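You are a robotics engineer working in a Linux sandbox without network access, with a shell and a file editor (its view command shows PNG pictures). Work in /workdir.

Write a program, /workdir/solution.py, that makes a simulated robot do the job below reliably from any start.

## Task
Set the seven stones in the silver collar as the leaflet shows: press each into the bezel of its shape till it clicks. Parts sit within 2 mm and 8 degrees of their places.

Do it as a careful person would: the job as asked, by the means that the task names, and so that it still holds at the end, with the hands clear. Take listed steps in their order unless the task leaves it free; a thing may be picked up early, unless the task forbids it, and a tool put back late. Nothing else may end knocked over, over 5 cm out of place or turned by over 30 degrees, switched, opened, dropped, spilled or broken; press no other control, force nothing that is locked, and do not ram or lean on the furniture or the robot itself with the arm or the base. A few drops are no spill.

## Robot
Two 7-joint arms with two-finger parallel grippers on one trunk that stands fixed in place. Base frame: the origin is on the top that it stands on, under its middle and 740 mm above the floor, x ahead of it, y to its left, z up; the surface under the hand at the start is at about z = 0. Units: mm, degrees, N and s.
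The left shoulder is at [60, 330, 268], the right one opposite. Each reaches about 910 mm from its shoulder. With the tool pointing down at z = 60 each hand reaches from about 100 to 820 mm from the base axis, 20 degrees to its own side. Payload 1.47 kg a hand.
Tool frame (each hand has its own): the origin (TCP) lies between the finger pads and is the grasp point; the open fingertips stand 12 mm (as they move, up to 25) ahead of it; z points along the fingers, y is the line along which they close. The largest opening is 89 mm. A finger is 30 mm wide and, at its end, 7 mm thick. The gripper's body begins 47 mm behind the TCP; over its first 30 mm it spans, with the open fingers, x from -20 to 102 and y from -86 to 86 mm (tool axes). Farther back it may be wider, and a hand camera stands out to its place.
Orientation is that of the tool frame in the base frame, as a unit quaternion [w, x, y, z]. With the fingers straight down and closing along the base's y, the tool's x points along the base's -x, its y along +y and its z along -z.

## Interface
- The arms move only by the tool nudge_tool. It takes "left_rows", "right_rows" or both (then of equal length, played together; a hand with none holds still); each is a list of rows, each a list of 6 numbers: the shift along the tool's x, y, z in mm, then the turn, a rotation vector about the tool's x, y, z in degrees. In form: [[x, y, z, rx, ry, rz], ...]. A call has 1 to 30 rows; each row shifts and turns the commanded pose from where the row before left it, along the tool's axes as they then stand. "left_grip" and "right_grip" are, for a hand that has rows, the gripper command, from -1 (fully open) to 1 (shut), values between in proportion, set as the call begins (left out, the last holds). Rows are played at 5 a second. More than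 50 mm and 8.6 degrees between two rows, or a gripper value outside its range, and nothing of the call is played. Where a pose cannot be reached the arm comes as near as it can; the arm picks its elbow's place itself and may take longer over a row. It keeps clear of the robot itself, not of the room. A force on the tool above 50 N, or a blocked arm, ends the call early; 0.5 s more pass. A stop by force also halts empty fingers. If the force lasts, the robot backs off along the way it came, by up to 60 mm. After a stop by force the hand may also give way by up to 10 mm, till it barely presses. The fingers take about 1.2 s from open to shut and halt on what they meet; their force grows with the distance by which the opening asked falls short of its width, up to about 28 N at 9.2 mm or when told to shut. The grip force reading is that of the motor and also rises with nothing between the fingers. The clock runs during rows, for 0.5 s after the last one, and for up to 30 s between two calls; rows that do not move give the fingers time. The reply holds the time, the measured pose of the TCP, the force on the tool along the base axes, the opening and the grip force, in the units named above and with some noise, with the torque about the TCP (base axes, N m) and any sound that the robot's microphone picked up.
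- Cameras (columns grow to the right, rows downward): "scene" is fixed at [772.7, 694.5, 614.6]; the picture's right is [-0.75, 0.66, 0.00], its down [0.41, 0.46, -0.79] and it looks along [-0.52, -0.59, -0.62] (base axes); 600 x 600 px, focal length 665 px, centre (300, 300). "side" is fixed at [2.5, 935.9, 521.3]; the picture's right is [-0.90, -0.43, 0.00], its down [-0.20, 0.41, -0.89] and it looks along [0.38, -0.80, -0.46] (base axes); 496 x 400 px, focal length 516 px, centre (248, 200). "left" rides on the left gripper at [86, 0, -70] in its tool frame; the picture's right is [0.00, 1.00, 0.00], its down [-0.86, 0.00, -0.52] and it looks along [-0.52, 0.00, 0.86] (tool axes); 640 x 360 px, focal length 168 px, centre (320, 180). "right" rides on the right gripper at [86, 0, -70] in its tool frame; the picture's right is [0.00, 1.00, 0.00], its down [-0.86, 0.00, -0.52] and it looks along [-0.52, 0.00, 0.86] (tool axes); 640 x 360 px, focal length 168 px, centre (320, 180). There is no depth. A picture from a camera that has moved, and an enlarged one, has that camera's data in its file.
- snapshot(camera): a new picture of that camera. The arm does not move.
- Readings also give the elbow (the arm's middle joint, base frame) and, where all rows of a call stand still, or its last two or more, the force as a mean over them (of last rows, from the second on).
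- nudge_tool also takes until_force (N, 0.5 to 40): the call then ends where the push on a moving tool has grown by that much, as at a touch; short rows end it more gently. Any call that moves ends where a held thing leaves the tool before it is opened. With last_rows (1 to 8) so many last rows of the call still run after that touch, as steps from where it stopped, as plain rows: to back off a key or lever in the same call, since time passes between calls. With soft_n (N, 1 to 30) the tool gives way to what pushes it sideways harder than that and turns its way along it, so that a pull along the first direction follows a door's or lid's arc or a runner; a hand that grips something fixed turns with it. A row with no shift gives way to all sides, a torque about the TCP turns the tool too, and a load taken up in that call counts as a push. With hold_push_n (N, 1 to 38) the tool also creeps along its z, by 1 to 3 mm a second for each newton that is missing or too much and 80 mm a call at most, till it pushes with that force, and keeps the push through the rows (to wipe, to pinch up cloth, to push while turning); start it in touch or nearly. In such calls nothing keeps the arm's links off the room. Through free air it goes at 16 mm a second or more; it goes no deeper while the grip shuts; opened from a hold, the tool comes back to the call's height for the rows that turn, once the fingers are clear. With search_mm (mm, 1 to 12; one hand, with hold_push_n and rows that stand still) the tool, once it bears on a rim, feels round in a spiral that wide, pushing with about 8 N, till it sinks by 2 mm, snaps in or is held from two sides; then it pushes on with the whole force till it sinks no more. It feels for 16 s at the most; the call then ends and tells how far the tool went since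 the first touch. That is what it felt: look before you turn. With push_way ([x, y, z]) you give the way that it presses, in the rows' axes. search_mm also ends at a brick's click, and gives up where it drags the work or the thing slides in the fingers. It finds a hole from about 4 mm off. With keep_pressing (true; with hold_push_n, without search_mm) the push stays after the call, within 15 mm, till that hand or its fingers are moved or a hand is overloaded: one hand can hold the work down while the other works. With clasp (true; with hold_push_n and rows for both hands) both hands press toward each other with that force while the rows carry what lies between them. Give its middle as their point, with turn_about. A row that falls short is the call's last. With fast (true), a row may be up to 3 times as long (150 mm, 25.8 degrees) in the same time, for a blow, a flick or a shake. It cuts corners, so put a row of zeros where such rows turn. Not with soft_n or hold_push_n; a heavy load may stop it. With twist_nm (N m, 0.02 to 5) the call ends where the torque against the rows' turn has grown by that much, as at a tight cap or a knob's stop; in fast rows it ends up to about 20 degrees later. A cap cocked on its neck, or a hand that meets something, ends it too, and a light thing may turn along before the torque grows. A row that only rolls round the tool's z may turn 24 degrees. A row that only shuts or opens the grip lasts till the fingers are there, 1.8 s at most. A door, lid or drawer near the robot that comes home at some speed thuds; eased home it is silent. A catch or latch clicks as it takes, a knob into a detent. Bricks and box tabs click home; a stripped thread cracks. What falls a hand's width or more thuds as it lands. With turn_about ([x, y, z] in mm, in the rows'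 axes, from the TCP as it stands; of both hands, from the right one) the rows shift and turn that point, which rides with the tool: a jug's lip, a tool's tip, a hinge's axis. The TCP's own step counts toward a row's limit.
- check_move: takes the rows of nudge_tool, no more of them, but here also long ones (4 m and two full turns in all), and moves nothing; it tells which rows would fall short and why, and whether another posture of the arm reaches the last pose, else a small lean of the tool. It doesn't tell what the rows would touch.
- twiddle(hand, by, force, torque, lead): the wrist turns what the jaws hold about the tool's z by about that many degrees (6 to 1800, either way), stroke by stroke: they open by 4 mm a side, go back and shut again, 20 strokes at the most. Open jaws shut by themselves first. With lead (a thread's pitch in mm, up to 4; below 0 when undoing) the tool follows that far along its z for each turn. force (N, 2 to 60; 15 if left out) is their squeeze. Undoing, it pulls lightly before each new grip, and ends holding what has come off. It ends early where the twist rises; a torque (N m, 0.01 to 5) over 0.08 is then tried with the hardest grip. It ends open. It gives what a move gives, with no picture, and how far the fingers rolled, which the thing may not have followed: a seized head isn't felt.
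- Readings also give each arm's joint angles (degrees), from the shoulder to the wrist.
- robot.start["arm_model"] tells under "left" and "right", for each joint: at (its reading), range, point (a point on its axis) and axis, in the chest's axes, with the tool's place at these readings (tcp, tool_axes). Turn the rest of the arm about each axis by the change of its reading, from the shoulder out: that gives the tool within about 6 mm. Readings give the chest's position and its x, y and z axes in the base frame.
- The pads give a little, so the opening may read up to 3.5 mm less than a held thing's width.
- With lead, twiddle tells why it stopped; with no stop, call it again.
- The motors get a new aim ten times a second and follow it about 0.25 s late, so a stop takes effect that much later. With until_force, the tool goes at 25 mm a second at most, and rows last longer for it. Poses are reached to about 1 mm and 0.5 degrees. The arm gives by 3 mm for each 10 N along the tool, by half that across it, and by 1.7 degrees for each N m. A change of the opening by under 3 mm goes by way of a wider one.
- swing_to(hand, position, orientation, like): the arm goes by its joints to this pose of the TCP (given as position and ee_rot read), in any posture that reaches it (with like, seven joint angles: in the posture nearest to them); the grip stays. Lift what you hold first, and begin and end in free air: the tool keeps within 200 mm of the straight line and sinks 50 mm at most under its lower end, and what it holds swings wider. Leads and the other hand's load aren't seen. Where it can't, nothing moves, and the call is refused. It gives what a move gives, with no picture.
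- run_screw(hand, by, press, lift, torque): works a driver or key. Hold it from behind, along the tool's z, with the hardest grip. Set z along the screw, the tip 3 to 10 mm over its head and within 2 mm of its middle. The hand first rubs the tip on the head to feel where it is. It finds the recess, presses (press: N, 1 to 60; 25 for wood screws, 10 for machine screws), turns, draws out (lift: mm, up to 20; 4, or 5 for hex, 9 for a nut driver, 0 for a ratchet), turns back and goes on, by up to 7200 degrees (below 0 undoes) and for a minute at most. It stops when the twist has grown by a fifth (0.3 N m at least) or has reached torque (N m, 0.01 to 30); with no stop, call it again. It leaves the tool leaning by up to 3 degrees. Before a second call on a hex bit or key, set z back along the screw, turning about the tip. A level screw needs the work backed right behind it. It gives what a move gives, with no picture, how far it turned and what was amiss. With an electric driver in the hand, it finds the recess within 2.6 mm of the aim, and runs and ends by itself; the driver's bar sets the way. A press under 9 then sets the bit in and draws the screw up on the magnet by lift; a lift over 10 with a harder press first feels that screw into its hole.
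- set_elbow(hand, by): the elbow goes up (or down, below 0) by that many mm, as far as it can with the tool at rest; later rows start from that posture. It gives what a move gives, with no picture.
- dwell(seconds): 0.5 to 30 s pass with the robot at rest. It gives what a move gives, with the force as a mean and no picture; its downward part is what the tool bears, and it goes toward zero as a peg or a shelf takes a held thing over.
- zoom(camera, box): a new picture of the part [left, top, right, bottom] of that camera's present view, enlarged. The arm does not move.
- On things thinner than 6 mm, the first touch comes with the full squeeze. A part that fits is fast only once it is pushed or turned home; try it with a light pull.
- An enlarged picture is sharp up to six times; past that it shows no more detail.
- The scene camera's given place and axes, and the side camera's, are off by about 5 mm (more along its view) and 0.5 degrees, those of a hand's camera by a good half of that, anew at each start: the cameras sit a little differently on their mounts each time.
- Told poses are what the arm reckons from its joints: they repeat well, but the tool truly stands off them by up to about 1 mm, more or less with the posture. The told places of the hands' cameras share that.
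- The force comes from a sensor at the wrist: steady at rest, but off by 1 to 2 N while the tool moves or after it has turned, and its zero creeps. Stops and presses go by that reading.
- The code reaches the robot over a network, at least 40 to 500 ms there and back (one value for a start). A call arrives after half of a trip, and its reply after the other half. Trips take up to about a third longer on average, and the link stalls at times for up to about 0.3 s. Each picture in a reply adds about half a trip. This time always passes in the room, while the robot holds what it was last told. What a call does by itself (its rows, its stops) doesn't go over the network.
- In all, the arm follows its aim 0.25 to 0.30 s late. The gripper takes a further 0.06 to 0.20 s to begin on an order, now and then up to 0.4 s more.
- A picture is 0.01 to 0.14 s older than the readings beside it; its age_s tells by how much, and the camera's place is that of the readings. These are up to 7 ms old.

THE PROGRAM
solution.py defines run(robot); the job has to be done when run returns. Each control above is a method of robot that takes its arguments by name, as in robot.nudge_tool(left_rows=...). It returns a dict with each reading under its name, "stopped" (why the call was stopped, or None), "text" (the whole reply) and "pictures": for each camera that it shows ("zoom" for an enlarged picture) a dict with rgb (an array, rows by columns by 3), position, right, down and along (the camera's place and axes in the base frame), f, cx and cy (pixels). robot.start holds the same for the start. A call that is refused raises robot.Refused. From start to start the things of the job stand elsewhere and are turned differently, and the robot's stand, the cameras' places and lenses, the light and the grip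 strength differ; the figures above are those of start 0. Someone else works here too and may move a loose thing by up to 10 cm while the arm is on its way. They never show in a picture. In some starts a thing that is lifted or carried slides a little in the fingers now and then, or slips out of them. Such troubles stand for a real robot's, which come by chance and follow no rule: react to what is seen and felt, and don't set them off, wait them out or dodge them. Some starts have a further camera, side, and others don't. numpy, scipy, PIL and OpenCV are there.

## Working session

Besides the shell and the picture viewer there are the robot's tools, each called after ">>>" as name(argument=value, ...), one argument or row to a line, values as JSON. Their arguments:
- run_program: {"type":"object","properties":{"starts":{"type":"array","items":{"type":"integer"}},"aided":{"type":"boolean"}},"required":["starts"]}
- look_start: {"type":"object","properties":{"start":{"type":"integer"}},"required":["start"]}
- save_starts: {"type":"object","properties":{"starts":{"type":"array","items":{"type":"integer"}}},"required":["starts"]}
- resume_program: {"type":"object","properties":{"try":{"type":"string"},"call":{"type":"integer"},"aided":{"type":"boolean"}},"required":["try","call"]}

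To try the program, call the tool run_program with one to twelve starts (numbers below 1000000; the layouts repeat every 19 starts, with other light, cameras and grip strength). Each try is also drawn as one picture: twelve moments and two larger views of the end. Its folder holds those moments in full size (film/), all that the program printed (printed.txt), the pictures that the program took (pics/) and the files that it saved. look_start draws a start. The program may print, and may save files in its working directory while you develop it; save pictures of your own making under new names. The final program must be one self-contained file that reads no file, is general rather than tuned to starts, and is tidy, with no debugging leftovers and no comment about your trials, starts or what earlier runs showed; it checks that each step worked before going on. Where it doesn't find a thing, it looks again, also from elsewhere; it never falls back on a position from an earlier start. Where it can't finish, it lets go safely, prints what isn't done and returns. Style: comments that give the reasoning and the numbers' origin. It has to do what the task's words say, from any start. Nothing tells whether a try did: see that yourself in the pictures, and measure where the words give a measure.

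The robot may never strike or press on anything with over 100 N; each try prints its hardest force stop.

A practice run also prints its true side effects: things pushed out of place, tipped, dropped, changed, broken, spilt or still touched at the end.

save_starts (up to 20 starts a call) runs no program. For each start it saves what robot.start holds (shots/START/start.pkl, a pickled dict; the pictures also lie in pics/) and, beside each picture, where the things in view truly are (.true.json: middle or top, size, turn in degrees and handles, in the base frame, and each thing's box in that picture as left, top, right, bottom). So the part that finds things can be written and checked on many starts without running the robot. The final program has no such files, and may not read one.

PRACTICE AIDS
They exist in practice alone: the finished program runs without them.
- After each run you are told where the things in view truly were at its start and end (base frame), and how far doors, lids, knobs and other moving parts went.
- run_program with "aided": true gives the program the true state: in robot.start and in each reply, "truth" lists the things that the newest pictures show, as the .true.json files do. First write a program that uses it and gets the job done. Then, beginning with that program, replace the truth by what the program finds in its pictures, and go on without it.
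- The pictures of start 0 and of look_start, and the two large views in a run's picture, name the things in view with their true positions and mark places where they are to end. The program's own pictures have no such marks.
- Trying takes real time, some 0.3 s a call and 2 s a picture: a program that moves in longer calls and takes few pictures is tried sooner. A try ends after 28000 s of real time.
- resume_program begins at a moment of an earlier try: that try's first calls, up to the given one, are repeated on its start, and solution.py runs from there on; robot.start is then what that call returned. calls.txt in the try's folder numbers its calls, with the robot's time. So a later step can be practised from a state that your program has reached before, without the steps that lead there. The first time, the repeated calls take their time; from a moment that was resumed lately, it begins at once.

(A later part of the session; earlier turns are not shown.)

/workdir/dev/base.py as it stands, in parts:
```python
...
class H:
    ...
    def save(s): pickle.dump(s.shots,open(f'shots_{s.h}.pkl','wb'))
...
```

>>> run_program(
  starts=[5000,5001,5002,5003,5004,5005,5006,5007,5008,5009,5010,5011],
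)

```text
start 5000: the program ran to its end; ended at 663 s after 499 calls; force stops 0; side effects: none; picture: runs/052_start5000/film.png
truly, at the start (base frame, mm): teardrop stone middle [485.0, -258.0, 6.0], turned 9.0 degrees; oval stone middle [331.0, 117.0, 9.0], turned -66.0 degrees; oval stone middle [225.0, -130.0, 6.0], turned 91.0 degrees; square stone middle [381.0, 316.0, 6.0], turned 53.0 degrees; square stone middle [196.0, -195.0, 6.0], turned 118.0 degrees; round stone middle [131.0, 133.0, 6.0], turned -39.0 degrees; round stone middle [215.0, 283.0, 6.0], turned 165.0 degrees; leaflet middle [610.0, 16.0, 133.0], turned -95.0 degrees; beige stone mat middle [338.0, 195.0, 3.0], turned -92.0 degrees; silver collar middle [363.0, -30.0, 25.0], turned -90.0 degrees; beige stone mat middle [340.0, -265.0, 3.0], turned -90.0 degrees; green stock tub middle [681.0, 370.0, 35.0], turned -90.0 degrees
truly, at the end (base frame, mm): teardrop stone middle [297.0, -29.0, 31.0], turned -91.0 degrees; oval stone middle [311.0, 12.0, 31.0], turned 89.0 degrees; oval stone middle [310.0, -70.0, 31.0], turned 89.0 degrees; square stone middle [340.0, 38.0, 31.0], turned 0.0 degrees; square stone middle [338.0, -96.0, 31.0], turned 89.0 degrees; round stone middle [372.0, 46.0, 31.0], turned -25.0 degrees; round stone middle [369.0, -106.0, 31.0], turned 121.0 degrees
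Trying again: the teardrop stone is no longer in the fingers.
Trying again: the teardrop stone is not where it was expected.
Trying again: the teardrop stone is not where it was expected.
All seven stones are set.

start 5001: the program ran to its end; ended at 684 s after 458 calls; force stops 0; side effects: none; picture: runs/052_start5001/film.png
truly, at the start (base frame, mm): teardrop stone middle [129.0, -139.0, 6.0], turned -151.0 degrees; oval stone middle [149.0, -76.0, 6.0], turned -108.0 degrees; oval stone middle [229.0, -102.0, 6.0], turned -157.0 degrees; square stone middle [372.0, 130.0, 6.0], turned 34.0 degrees; square stone middle [481.0, -319.0, 6.0], turned -151.0 degrees; round stone middle [427.0, 175.0, 6.0], turned 128.0 degrees; round stone middle [219.0, 291.0, 11.0], turned -91.0 degrees; silver collar middle [363.0, -30.0, 25.0], turned -90.0 degrees; beige stone mat middle [340.0, -265.0, 3.0], turned -90.0 degrees; leaflet middle [629.0, -44.0, 133.0], turned -89.0 degrees; beige stone mat middle [260.0, 244.0, 3.0], turned -98.0 degrees
truly, at the end (base frame, mm): teardrop stone middle [297.0, -29.0, 31.0], turned -91.0 degrees; oval stone middle [311.0, 12.0, 31.0], turned -90.0 degrees; oval stone middle [311.0, -70.0, 31.0], turned -91.0 degrees; square stone middle [338.0, -96.0, 31.0], turned 90.0 degrees; square stone middle [339.0, 37.0, 31.0], turned 89.0 degrees; round stone middle [371.0, 47.0, 31.0], turned 158.0 degrees; round stone middle [370.0, -106.0, 31.0], turned -121.0 degrees
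Trying again: the square stone is no longer in the fingers.
Trying again: the square stone is not where it was expected.
All seven stones are set.

start 5002: the program ran to its end; ended at 548 s after 379 calls; force stops 0; side effects: none; picture: runs/052_start5002/film.png
truly, at the start (base frame, mm): teardrop stone middle [166.0, -27.0, 6.0], turned -24.0 degrees; oval stone middle [490.0, 323.0, 11.0], turned 104.0 degrees; oval stone middle [461.0, -137.0, 6.0], turned -130.0 degrees; square stone middle [150.0, 216.0, 6.0], turned 100.0 degrees; square stone middle [337.0, -127.0, 11.0], turned -33.0 degrees; round stone middle [372.0, 447.0, 6.0], turned -143.0 degrees; round stone middle [361.0, 315.0, 9.0], turned 130.0 degrees; silver collar middle [363.0, 70.0, 25.0], turned -90.0 degrees; beige stone mat middle [336.0, -173.0, 3.0], turned -87.0 degrees; beige stone mat middle [446.0, 310.0, 3.0], turned -119.0 degrees; leaflet middle [630.0, -37.0, 133.0], turned -89.0 degrees
truly, at the end (base frame, mm): teardrop stone middle [297.0, 71.0, 31.0], turned -90.0 degrees; oval stone middle [311.0, 111.0, 31.0], turned 90.0 degrees; oval stone middle [311.0, 30.0, 31.0], turned -89.0 degrees; square stone middle [339.0, 137.0, 31.0], turned 90.0 degrees; square stone middle [338.0, 3.0, 31.0], turned 0.0 degrees; round stone middle [371.0, 146.0, 31.0], turned -158.0 degrees; round stone middle [370.0, -6.0, 31.0], turned 117.0 degrees
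All seven stones are set.

start 5003: the program ran to its end; ended at 450 s after 362 calls; force stops 0; side effects: none; picture: runs/052_start5003/film.png
truly, at the start (base frame, mm): teardrop stone middle [316.0, -231.0, 11.0], turned 132.0 degrees; oval stone middle [169.0, 54.0, 6.0], turned 155.0 degrees; oval stone middle [139.0, -146.0, 6.0], turned -40.0 degrees; square stone middle [453.0, 218.0, 6.0], turned -53.0 degrees; square stone middle [412.0, -350.0, 6.0], turned 17.0 degrees; round stone middle [202.0, 133.0, 6.0], turned 13.0 degrees; round stone middle [446.0, 271.0, 6.0], turned 93.0 degrees; leaflet middle [612.0, 54.0, 133.0], turned -84.0 degrees; silver collar middle [363.0, 20.0, 25.0], turned -90.0 degrees; beige stone mat middle [359.0, -206.0, 3.0], turned -93.0 degrees; beige stone mat middle [340.0, 255.0, 3.0], turned -90.0 degrees
truly, at the end (base frame, mm): teardrop stone middle [297.0, 21.0, 31.0], turned -90.0 degrees; oval stone middle [312.0, 62.0, 31.0], turned -91.0 degrees; oval stone middle [310.0, -20.0, 31.0], turned -92.0 degrees; square stone middle [340.0, 88.0, 31.0], turned 0.0 degrees; square stone middle [338.0, -46.0, 31.0], turned 89.0 degrees; round stone middle [370.0, -56.0, 31.0], turned 29.0 degrees; round stone middle [372.0, 97.0, 31.0], turned 18.0 degrees
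Trying again: the oval stone is not where it was expected.
All seven stones are set.

start 5004: the program ran to its end; ended at 561 s after 391 calls; force stops 0; side effects: none; picture: runs/052_start5004/film.png
truly, at the start (base frame, mm): teardrop stone middle [491.0, -360.0, 6.0], turned 42.0 degrees; oval stone middle [385.0, 205.0, 6.0], turned -149.0 degrees; oval stone middle [171.0, -229.0, 6.0], turned 18.0 degrees; square stone middle [157.0, 236.0, 10.0], turned 169.0 degrees; square stone middle [159.0, -45.0, 6.0], turned 161.0 degrees; round stone middle [218.0, 30.0, 6.0], turned -72.0 degrees; round stone middle [428.0, 278.0, 6.0], turned 30.0 degrees; beige stone mat middle [340.0, -265.0, 3.0], turned -90.0 degrees; leaflet middle [597.0, -107.0, 133.0], turned -88.0 degrees; silver collar middle [363.0, -30.0, 25.0], turned -90.0 degrees; beige stone mat middle [236.0, 188.0, 3.0], turned -86.0 degrees
truly, at the end (base frame, mm): teardrop stone middle [297.0, -29.0, 31.0], turned -92.0 degrees; oval stone middle [311.0, 12.0, 31.0], turned -90.0 degrees; oval stone middle [311.0, -70.0, 31.0], turned -91.0 degrees; square stone middle [339.0, 37.0, 31.0], turned 179.0 degrees; square stone middle [338.0, -96.0, 31.0], turned 89.0 degrees; round stone middle [371.0, 47.0, 31.0], turned -44.0 degrees; round stone middle [370.0, -106.0, 31.0], turned -8.0 degrees
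All seven stones are set.

start 5005: the program ran to its end; ended at 559 s after 438 calls; force stops 0; side effects: none; picture: runs/052_start5005/film.png
truly, at the start (base frame, mm): teardrop stone middle [254.0, 222.0, 6.0], turned 141.0 degrees; oval stone middle [336.0, 312.0, 11.0], turned -164.0 degrees; oval stone middle [456.0, -155.0, 6.0], turned 90.0 degrees; square stone middle [179.0, 163.0, 6.0], turned 74.0 degrees; square stone middle [380.0, -74.0, 6.0], turned 172.0 degrees; round stone middle [453.0, 309.0, 11.0], turned 137.0 degrees; round stone middle [438.0, 263.0, 11.0], turned 114.0 degrees; leaflet middle [592.0, -20.0, 133.0], turned -90.0 degrees; beige stone mat middle [340.0, -165.0, 3.0], turned -90.0 degrees; silver collar middle [363.0, 70.0, 25.0], turned -90.0 degrees; beige stone mat middle [383.0, 300.0, 3.0], turned -113.0 degrees
truly, at the end (base frame, mm): teardrop stone middle [297.0, 71.0, 31.0], turned -91.0 degrees; oval stone middle [311.0, 112.0, 31.0], turned -90.0 degrees; oval stone middle [311.0, 30.0, 31.0], turned -91.0 degrees; square stone middle [338.0, 3.0, 31.0], turned 89.0 degrees; square stone middle [340.0, 137.0, 31.0], turned 90.0 degrees; round stone middle [372.0, 146.0, 31.0], turned 137.0 degrees; round stone middle [370.0, -6.0, 31.0], turned 84.0 degrees; beige stone mat middle [383.0, 300.0, 3.0], turned -113.0 degrees
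All seven stones are set.

start 5006: the program ran to its end; ended at 604 s after 395 calls; force stops 0; side effects: none; picture: runs/052_start5006/film.png
truly, at the start (base frame, mm): teardrop stone middle [149.0, -181.0, 11.0], turned -20.0 degrees; oval stone middle [351.0, 301.0, 9.0], turned -84.0 degrees; oval stone middle [361.0, -335.0, 6.0], turned 147.0 degrees; square stone middle [359.0, 205.0, 11.0], turned -107.0 degrees; square stone middle [326.0, -201.0, 6.0], turned -89.0 degrees; round stone middle [151.0, 131.0, 6.0], turned 135.0 degrees; round stone middle [410.0, 188.0, 6.0], turned 47.0 degrees; leaflet middle [572.0, 5.0, 133.0], turned -91.0 degrees; silver collar middle [313.0, -30.0, 25.0], turned -90.0 degrees; beige stone mat middle [202.0, -243.0, 3.0], turned -96.0 degrees; beige stone mat middle [295.0, 222.0, 3.0], turned -90.0 degrees; green stock tub middle [631.0, 370.0, 35.0], turned -90.0 degrees
truly, at the end (base frame, mm): teardrop stone middle [247.0, -30.0, 31.0], turned -90.0 degrees; oval stone middle [261.0, 11.0, 31.0], turned -90.0 degrees; oval stone middle [261.0, -71.0, 31.0], turned 89.0 degrees; square stone middle [289.0, 37.0, 31.0], turned -89.0 degrees; square stone middle [289.0, -97.0, 31.0], turned -90.0 degrees; round stone middle [321.0, -106.0, 31.0], turned 150.0 degrees; round stone middle [321.0, 46.0, 31.0], turned 18.0 degrees
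Trying again: the oval stone no longer lies as it was measured.
Trying again: the oval stone is not where it was expected.
All seven stones are set.

start 5007: the program ran to its end; ended at 561 s after 408 calls; force stops 0; side effects: none; picture: runs/052_start5007/film.png
truly, at the start (base frame, mm): teardrop stone middle [425.0, -260.0, 6.0], turned 144.0 degrees; oval stone middle [164.0, 344.0, 11.0], turned 98.0 degrees; oval stone middle [427.0, -88.0, 6.0], turned 37.0 degrees; square stone middle [240.0, 235.0, 11.0], turned -83.0 degrees; square stone middle [257.0, -217.0, 11.0], turned -102.0 degrees; round stone middle [371.0, 370.0, 6.0], turned -92.0 degrees; round stone middle [454.0, 223.0, 6.0], turned 175.0 degrees; leaflet middle [621.0, 100.0, 133.0], turned -89.0 degrees; silver collar middle [363.0, 70.0, 25.0], turned -90.0 degrees; beige stone mat middle [296.0, -149.0, 3.0], turned -80.0 degrees; beige stone mat middle [246.0, 296.0, 3.0], turned -77.0 degrees
truly, at the end (base frame, mm): teardrop stone middle [297.0, 71.0, 31.0], turned -89.0 degrees; oval stone middle [311.0, 111.0, 31.0], turned 91.0 degrees; oval stone middle [311.0, 30.0, 31.0], turned 91.0 degrees; square stone middle [339.0, 3.0, 31.0], turned -90.0 degrees; square stone middle [339.0, 137.0, 31.0], turned -90.0 degrees; round stone middle [370.0, -6.0, 31.0], turned -137.0 degrees; round stone middle [371.0, 147.0, 31.0], turned -155.0 degrees; beige stone mat middle [246.0, 296.0, 3.0], turned -77.0 degrees
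All seven stones are set.

start 5008: the program ran to its end; ended at 524 s after 358 calls; force stops 0; side effects: none; picture: runs/052_start5008/film.png
truly, at the start (base frame, mm): teardrop stone middle [260.0, -199.0, 10.0], turned -37.0 degrees; oval stone middle [387.0, 501.0, 6.0], turned 79.0 degrees; oval stone middle [402.0, -175.0, 6.0], turned -82.0 degrees; square stone middle [312.0, 306.0, 11.0], turned 101.0 degrees; square stone middle [162.0, 13.0, 6.0], turned -102.0 degrees; round stone middle [456.0, 291.0, 6.0], turned 65.0 degrees; round stone middle [228.0, 140.0, 6.0], turned -112.0 degrees; silver collar middle [363.0, 120.0, 25.0], turned -90.0 degrees; beige stone mat middle [274.0, -117.0, 3.0], turned -77.0 degrees; leaflet middle [603.0, 133.0, 133.0], turned -92.0 degrees; beige stone mat middle [341.0, 370.0, 3.0], turned -86.0 degrees
truly, at the end (base frame, mm): teardrop stone middle [297.0, 121.0, 31.0], turned -91.0 degrees; oval stone middle [311.0, 161.0, 31.0], turned 91.0 degrees; oval stone middle [310.0, 80.0, 31.0], turned -91.0 degrees; square stone middle [339.0, 187.0, 31.0], turned 90.0 degrees; square stone middle [338.0, 53.0, 31.0], turned -91.0 degrees; round stone middle [371.0, 196.0, 31.0], turned 110.0 degrees; round stone middle [370.0, 44.0, 31.0], turned -142.0 degrees; beige stone mat middle [341.0, 370.0, 3.0], turned -86.0 degrees
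Trying again: the square stone is no longer in the fingers.
Trying again: the square stone is not where it was expected.
All seven stones are set.

start 5009: the program ran to its end; ended at 516 s after 428 calls; force stops 0; side effects: none; picture: runs/052_start5009/film.png
truly, at the start (base frame, mm): teardrop stone middle [445.0, -158.0, 6.0], turned 164.0 degrees; oval stone middle [281.0, 216.0, 11.0], turned -59.0 degrees; oval stone middle [394.0, -246.0, 10.0], turned 111.0 degrees; square stone middle [236.0, 412.0, 6.0], turned -84.0 degrees; square stone middle [203.0, 43.0, 6.0], turned 24.0 degrees; round stone middle [246.0, 338.0, 11.0], turned -152.0 degrees; round stone middle [422.0, 276.0, 6.0], turned -121.0 degrees; beige stone mat middle [300.0, 283.0, 3.0], turned -98.0 degrees; silver collar middle [363.0, 70.0, 25.0], turned -90.0 degrees; leaflet middle [612.0, 90.0, 133.0], turned -89.0 degrees; beige stone mat middle [305.0, -207.0, 3.0], turned -63.0 degrees; green stock tub middle [681.0, 470.0, 35.0], turned -90.0 degrees
truly, at the end (base frame, mm): teardrop stone middle [297.0, 71.0, 31.0], turned -91.0 degrees; oval stone middle [312.0, 112.0, 31.0], turned 89.0 degrees; oval stone middle [310.0, 30.0, 31.0], turned 89.0 degrees; square stone middle [338.0, 4.0, 31.0], turned 179.0 degrees; square stone middle [340.0, 138.0, 31.0], turned -1.0 degrees; round stone middle [370.0, -6.0, 31.0], turned 164.0 degrees; round stone middle [372.0, 147.0, 31.0], turned -106.0 degrees; beige stone mat middle [300.0, 283.0, 3.0], turned -98.0 degrees
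All seven stones are set.

start 5010: the program ran to its end; ended at 543 s after 403 calls; force stops 0; side effects: none; picture: runs/052_start5010/film.png
truly, at the start (base frame, mm): teardrop stone middle [192.0, 61.0, 6.0], turned 94.0 degrees; oval stone middle [379.0, 354.0, 6.0], turned -107.0 degrees; oval stone middle [332.0, -334.0, 10.0], turned -43.0 degrees; square stone middle [302.0, 394.0, 6.0], turned 110.0 degrees; square stone middle [562.0, -252.0, 6.0], turned 58.0 degrees; round stone middle [392.0, 277.0, 11.0], turned -70.0 degrees; round stone middle [449.0, 345.0, 6.0], turned -81.0 degrees; beige stone mat middle [356.0, -254.0, 3.0], turned -82.0 degrees; silver collar middle [363.0, 20.0, 25.0], turned -90.0 degrees; leaflet middle [612.0, 40.0, 133.0], turned -87.0 degrees; beige stone mat middle [337.0, 240.0, 3.0], turned -97.0 degrees
truly, at the end (base frame, mm): teardrop stone middle [297.0, 20.0, 31.0], turned -90.0 degrees; oval stone middle [311.0, 61.0, 31.0], turned -90.0 degrees; oval stone middle [311.0, -21.0, 31.0], turned -91.0 degrees; square stone middle [339.0, 87.0, 31.0], turned 91.0 degrees; square stone middle [339.0, -47.0, 31.0], turned 90.0 degrees; round stone middle [371.0, -56.0, 31.0], turned -99.0 degrees; round stone middle [371.0, 97.0, 31.0], turned -140.0 degrees
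Trying again: the oval stone is no longer in the fingers.
Trying again: the oval stone is no longer in the fingers.
All seven stones are set.

start 5011: the program ran to its end; ended at 767 s after 475 calls; force stops 0; side effects: none; picture: runs/052_start5011/film.png
truly, at the start (base frame, mm): teardrop stone middle [290.0, -276.0, 11.0], turned 88.0 degrees; oval stone middle [200.0, 190.0, 11.0], turned -163.0 degrees; oval stone middle [230.0, -366.0, 10.0], turned 179.0 degrees; square stone middle [125.0, 188.0, 10.0], turned 175.0 degrees; square stone middle [277.0, -376.0, 11.0], turned -103.0 degrees; round stone middle [317.0, 209.0, 6.0], turned 131.0 degrees; round stone middle [124.0, 106.0, 11.0], turned 132.0 degrees; leaflet middle [580.0, -68.0, 133.0], turned -92.0 degrees; silver collar middle [313.0, -80.0, 25.0], turned -90.0 degrees; beige stone mat middle [156.0, 116.0, 3.0], turned -76.0 degrees; beige stone mat middle [318.0, -357.0, 3.0], turned -117.0 degrees
truly, at the end (base frame, mm): teardrop stone middle [247.0, -79.0, 31.0], turned -92.0 degrees; oval stone middle [261.0, -38.0, 31.0], turned -90.0 degrees; oval stone middle [260.0, -120.0, 31.0], turned -90.0 degrees; square stone middle [290.0, -13.0, 31.0], turned 179.0 degrees; square stone middle [287.0, -147.0, 31.0], turned -90.0 degrees; round stone middle [322.0, -4.0, 31.0], turned 101.0 degrees; round stone middle [319.0, -157.0, 31.0], turned 168.0 degrees; beige stone mat middle [318.0, -357.0, 3.0], turned -117.0 degrees
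All seven stones are set.
```

>>> run_program(
  starts=[5012,5013,5014,5015,5016,5017],
)

```text
start 5012: the program ran to its end; ended at 663 s after 423 calls; force stops 0; side effects: none; picture: runs/053_start5012/film.png
truly, at the start (base frame, mm): teardrop stone middle [405.0, -235.0, 6.0], turned 45.0 degrees; oval stone middle [216.0, 213.0, 6.0], turned 86.0 degrees; oval stone middle [208.0, -61.0, 6.0], turned -11.0 degrees; square stone middle [482.0, 202.0, 6.0], turned 115.0 degrees; square stone middle [287.0, -277.0, 10.0], turned 57.0 degrees; round stone middle [206.0, 173.0, 6.0], turned -97.0 degrees; round stone middle [424.0, 236.0, 11.0], turned -165.0 degrees; silver collar middle [363.0, -30.0, 25.0], turned -90.0 degrees; leaflet middle [623.0, -9.0, 133.0], turned -92.0 degrees; beige stone mat middle [363.0, 231.0, 3.0], turned -109.0 degrees
truly, at the end (base frame, mm): teardrop stone middle [297.0, -30.0, 31.0], turned -89.0 degrees; oval stone middle [311.0, 11.0, 31.0], turned 91.0 degrees; oval stone middle [310.0, -71.0, 31.0], turned -92.0 degrees; square stone middle [339.0, 37.0, 31.0], turned 0.0 degrees; square stone middle [338.0, -97.0, 31.0], turned 90.0 degrees; round stone middle [369.0, -107.0, 31.0], turned -97.0 degrees; round stone middle [371.0, 46.0, 31.0], turned 150.0 degrees
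Trying again: the teardrop stone is no longer in the fingers.
Trying again: the teardrop stone is not where it was expected.
Trying again: the square stone is not where it was expected.
Trying again: the square stone is no longer in the fingers.
Trying again: the square stone is not where it was expected.
All seven stones are set.

start 5013: the program ran to its end; ended at 502 s after 359 calls; force stops 0; side effects: none; picture: runs/053_start5013/film.png
truly, at the start (base frame, mm): teardrop stone middle [315.0, -80.0, 10.0], turned -156.0 degrees; oval stone middle [381.0, 344.0, 11.0], turned -74.0 degrees; oval stone middle [445.0, -181.0, 6.0], turned -166.0 degrees; square stone middle [500.0, 342.0, 6.0], turned -94.0 degrees; square stone middle [295.0, -221.0, 11.0], turned 56.0 degrees; round stone middle [338.0, 396.0, 11.0], turned -8.0 degrees; round stone middle [161.0, 272.0, 6.0], turned 65.0 degrees; silver collar middle [363.0, 70.0, 25.0], turned -90.0 degrees; leaflet middle [607.0, 61.0, 133.0], turned -96.0 degrees; beige stone mat middle [310.0, -157.0, 3.0], turned -82.0 degrees; beige stone mat middle [344.0, 328.0, 3.0], turned -89.0 degrees
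truly, at the end (base frame, mm): teardrop stone middle [297.0, 71.0, 31.0], turned -91.0 degrees; oval stone middle [311.0, 112.0, 31.0], turned -90.0 degrees; oval stone middle [311.0, 30.0, 31.0], turned 89.0 degrees; square stone middle [340.0, 137.0, 31.0], turned 179.0 degrees; square stone middle [338.0, 3.0, 31.0], turned 89.0 degrees; round stone middle [372.0, 146.0, 31.0], turned -23.0 degrees; round stone middle [370.0, -6.0, 31.0], turned 51.0 degrees; beige stone mat middle [344.0, 328.0, 3.0], turned -89.0 degrees
All seven stones are set.

start 5014: the program ran to its end; ended at 753 s after 533 calls; force stops 0; side effects: none; picture: runs/053_start5014/film.png
truly, at the start (base frame, mm): teardrop stone middle [190.0, 146.0, 6.0], turned -20.0 degrees; oval stone middle [729.0, -83.0, 6.0], turned 177.0 degrees; oval stone middle [346.0, 204.0, 6.0], turned -16.0 degrees; square stone middle [467.0, 131.0, 6.0], turned -64.0 degrees; square stone middle [227.0, -122.0, 9.0], turned 57.0 degrees; round stone middle [727.0, 168.0, 6.0], turned 173.0 degrees; round stone middle [800.0, -13.0, 11.0], turned -88.0 degrees; beige stone mat middle [291.0, -44.0, 3.0], turned -170.0 degrees; silver collar middle [520.0, -13.0, 25.0], turned 180.0 degrees; leaflet middle [614.0, -243.0, 133.0], turned -175.0 degrees
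truly, at the end (base frame, mm): teardrop stone middle [522.0, 54.0, 31.0], turned 178.0 degrees; oval stone middle [563.0, 40.0, 31.0], turned 180.0 degrees; oval stone middle [481.0, 41.0, 31.0], turned 0.0 degrees; square stone middle [455.0, 13.0, 31.0], turned -1.0 degrees; square stone middle [589.0, 12.0, 31.0], turned 90.0 degrees; round stone middle [598.0, -20.0, 31.0], turned 142.0 degrees; round stone middle [445.0, -19.0, 31.0], turned -74.0 degrees; leaflet middle [614.0, -243.0, 133.0], turned -175.0 degrees
All seven stones are set.

start 5015: the program ran to its end; ended at 545 s after 423 calls; force stops 0; side effects: none; picture: runs/053_start5015/film.png
truly, at the start (base frame, mm): teardrop stone middle [438.0, -283.0, 6.0], turned 110.0 degrees; oval stone middle [209.0, 284.0, 6.0], turned 6.0 degrees; oval stone middle [334.0, -385.0, 6.0], turned 69.0 degrees; square stone middle [417.0, 240.0, 11.0], turned -39.0 degrees; square stone middle [368.0, -183.0, 11.0], turned -177.0 degrees; round stone middle [350.0, 183.0, 11.0], turned 124.0 degrees; round stone middle [122.0, 214.0, 6.0], turned -146.0 degrees; leaflet middle [603.0, -128.0, 133.0], turned -97.0 degrees; silver collar middle [363.0, -30.0, 25.0], turned -90.0 degrees; beige stone mat middle [357.0, 180.0, 3.0], turned -93.0 degrees; beige stone mat middle [305.0, -243.0, 3.0], turned -102.0 degrees
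truly, at the end (base frame, mm): teardrop stone middle [297.0, -30.0, 31.0], turned -92.0 degrees; oval stone middle [311.0, 11.0, 31.0], turned 91.0 degrees; oval stone middle [311.0, -70.0, 31.0], turned 93.0 degrees; square stone middle [339.0, 37.0, 31.0], turned -90.0 degrees; square stone middle [339.0, -97.0, 31.0], turned 178.0 degrees; round stone middle [371.0, 46.0, 31.0], turned 95.0 degrees; round stone middle [370.0, -106.0, 31.0], turned -130.0 degrees
All seven stones are set.

start 5016: the program ran to its end; ended at 624 s after 454 calls; force stops 0; side effects: none; picture: runs/053_start5016/film.png
truly, at the start (base frame, mm): teardrop stone middle [461.0, -115.0, 11.0], turned 149.0 degrees; oval stone middle [455.0, 466.0, 6.0], turned -167.0 degrees; oval stone middle [369.0, -165.0, 10.0], turned 110.0 degrees; square stone middle [169.0, 432.0, 9.0], turned 1.0 degrees; square stone middle [223.0, 44.0, 6.0], turned -77.0 degrees; round stone middle [209.0, 198.0, 6.0], turned -171.0 degrees; round stone middle [186.0, 150.0, 6.0], turned 50.0 degrees; leaflet middle [597.0, 224.0, 133.0], turned -86.0 degrees; silver collar middle [363.0, 170.0, 25.0], turned -90.0 degrees; beige stone mat middle [412.0, -100.0, 3.0], turned -111.0 degrees; beige stone mat middle [254.0, 431.0, 3.0], turned -66.0 degrees
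truly, at the end (base frame, mm): teardrop stone middle [297.0, 171.0, 31.0], turned -90.0 degrees; oval stone middle [311.0, 212.0, 31.0], turned 91.0 degrees; oval stone middle [311.0, 130.0, 31.0], turned 90.0 degrees; square stone middle [338.0, 104.0, 31.0], turned -90.0 degrees; square stone middle [339.0, 238.0, 31.0], turned -90.0 degrees; round stone middle [371.0, 247.0, 31.0], turned -125.0 degrees; round stone middle [370.0, 94.0, 31.0], turned 79.0 degrees; beige stone mat middle [254.0, 431.0, 3.0], turned -66.0 degrees
All seven stones are set.

start 5017: the program ran to its end; ended at 866 s after 588 calls; force stops 0; side effects: none; picture: runs/053_start5017/film.png
truly, at the start (base frame, mm): teardrop stone middle [237.0, -420.0, 6.0], turned -162.0 degrees; oval stone middle [343.0, 257.0, 6.0], turned -119.0 degrees; oval stone middle [404.0, -244.0, 6.0], turned 134.0 degrees; square stone middle [115.0, 240.0, 6.0], turned 159.0 degrees; square stone middle [56.0, -173.0, 6.0], turned 52.0 degrees; round stone middle [233.0, 219.0, 11.0], turned -56.0 degrees; round stone middle [315.0, 176.0, 9.0], turned 34.0 degrees; leaflet middle [494.0, 78.0, 133.0], turned -85.0 degrees; silver collar middle [263.0, -30.0, 25.0], turned -90.0 degrees; beige stone mat middle [240.0, -265.0, 3.0], turned -90.0 degrees; beige stone mat middle [240.0, 205.0, 3.0], turned -90.0 degrees
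truly, at the end (base frame, mm): teardrop stone middle [196.0, -28.0, 31.0], turned -90.0 degrees; oval stone middle [211.0, 12.0, 31.0], turned 88.0 degrees; oval stone middle [209.0, -69.0, 31.0], turned 89.0 degrees; square stone middle [239.0, 38.0, 31.0], turned 178.0 degrees; square stone middle [236.0, -96.0, 31.0], turned -2.0 degrees; round stone middle [268.0, -106.0, 31.0], turned -84.0 degrees; round stone middle [272.0, 46.0, 31.0], turned -29.0 degrees
Trying again: the oval stone is no longer in the fingers.
Trying again: the oval stone is not where it was expected.
Trying again: the square stone is no longer in the fingers.
Trying again: the square stone's outline is unclear.
Trying again: the square stone's outline is unclear.
All seven stones are set.
```

```bash
cd /workdir; cmp solution.py dev/final_v4.py && cmp solution.py runs/053_start5017/solution.py && echo same; ls -d runs/05[023]_* | wc -l; grep -l "All seven" runs/05[023]_*/printed.txt | wc -l; grep -l "no longer in the fingers" runs/05[023]_*/printed.txt | wc -l; cat runs/05[023]_*/printed.txt | sed -E 's/teardrop|oval|square|round/X/' | sort | uniq -c; grep -niE "trial|start [0-9]|earlier run|debug|truth" solution.py; python3 - <<'EOF'
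import glob
from PIL import Image, ImageDraw
ds=sorted(glob.glob('runs/05[23]_*')); im=Image.new('RGB',(1600,1125))
for i,d in enumerate(ds):
    f=max(glob.glob(d+'/pics/*_zoom.png'),key=lambda f:int(f.split('/')[-1].split('_')[0]))
    c=Image.open(f).resize((400,225)); ImageDraw.Draw(c).text((3,3),d[-4:],fill='yellow'); im.paste(c,(400*(i%4),225*(i//4)))
im.save('/tmp/a.png')
EOF
```

```text
same
30
30
12
     30 All seven stones are set.
     19 Trying again: the X stone is no longer in the fingers.
     15 Trying again: the X stone is not where it was expected.
      2 Trying again: the X stone no longer lies as it was measured.
      2 Trying again: the X stone's outline is unclear.
     13 Trying again: the left hand finds no grip on the X stone.
```

View /tmp/a.png

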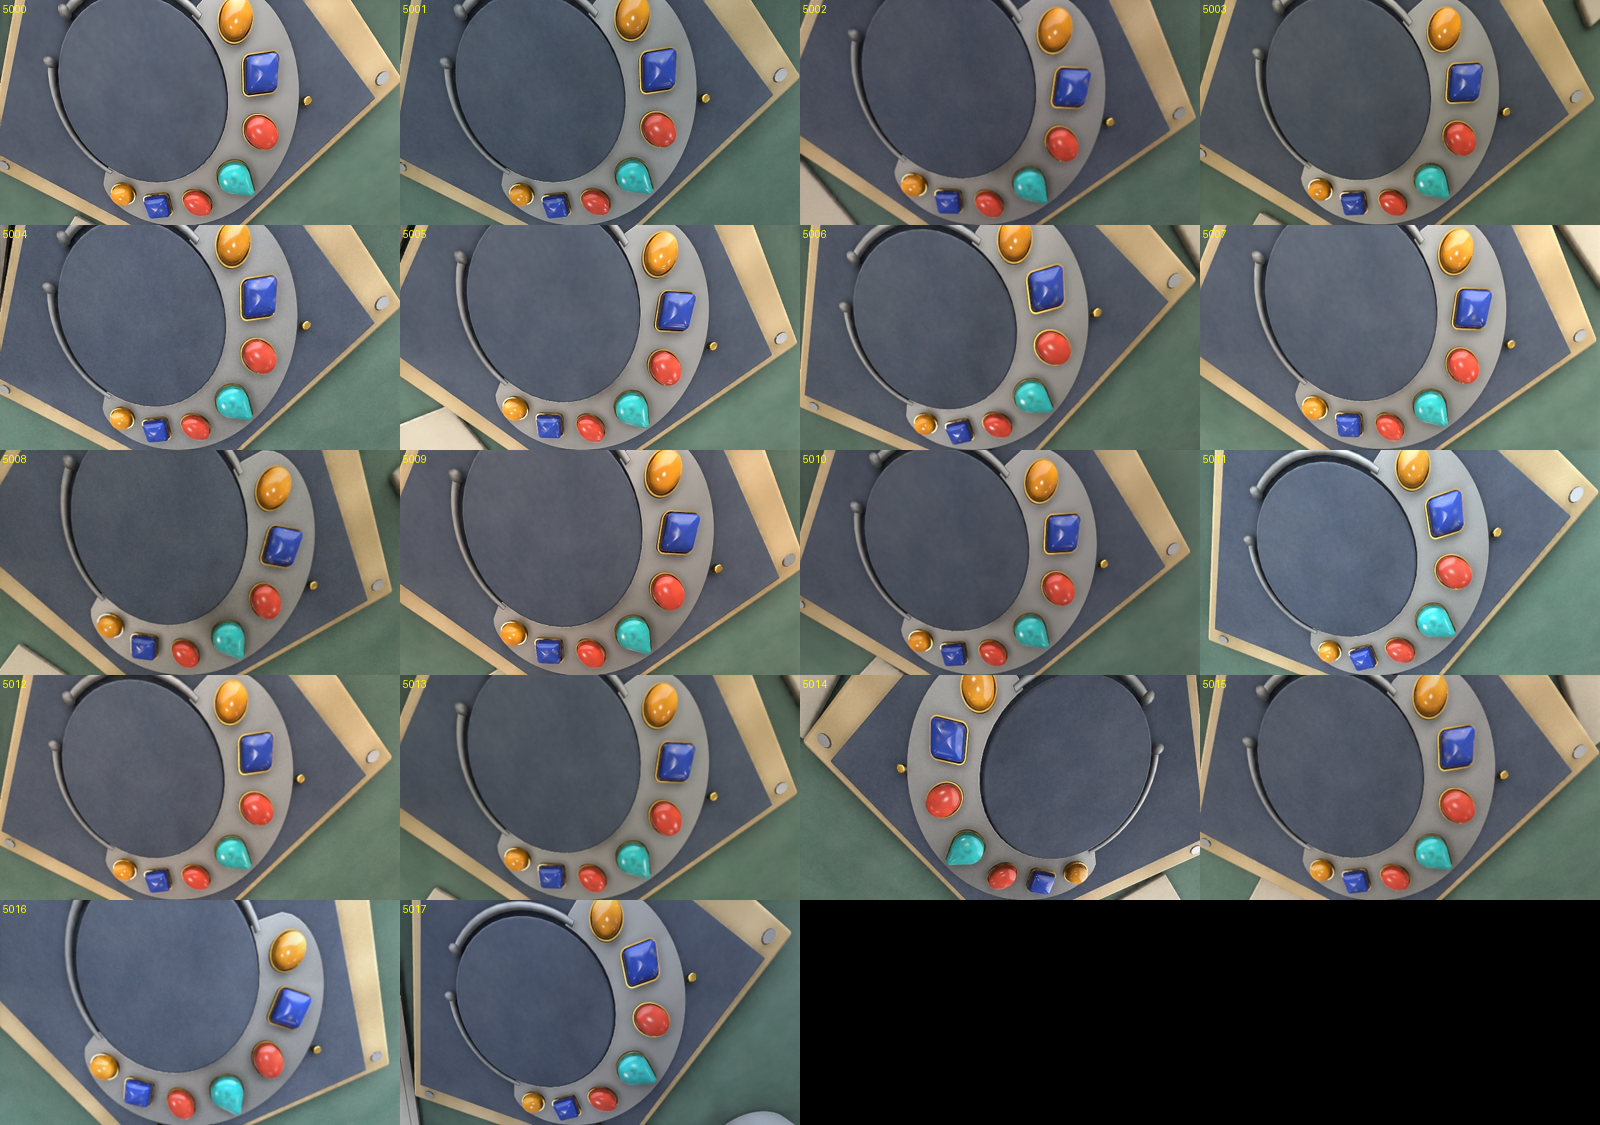

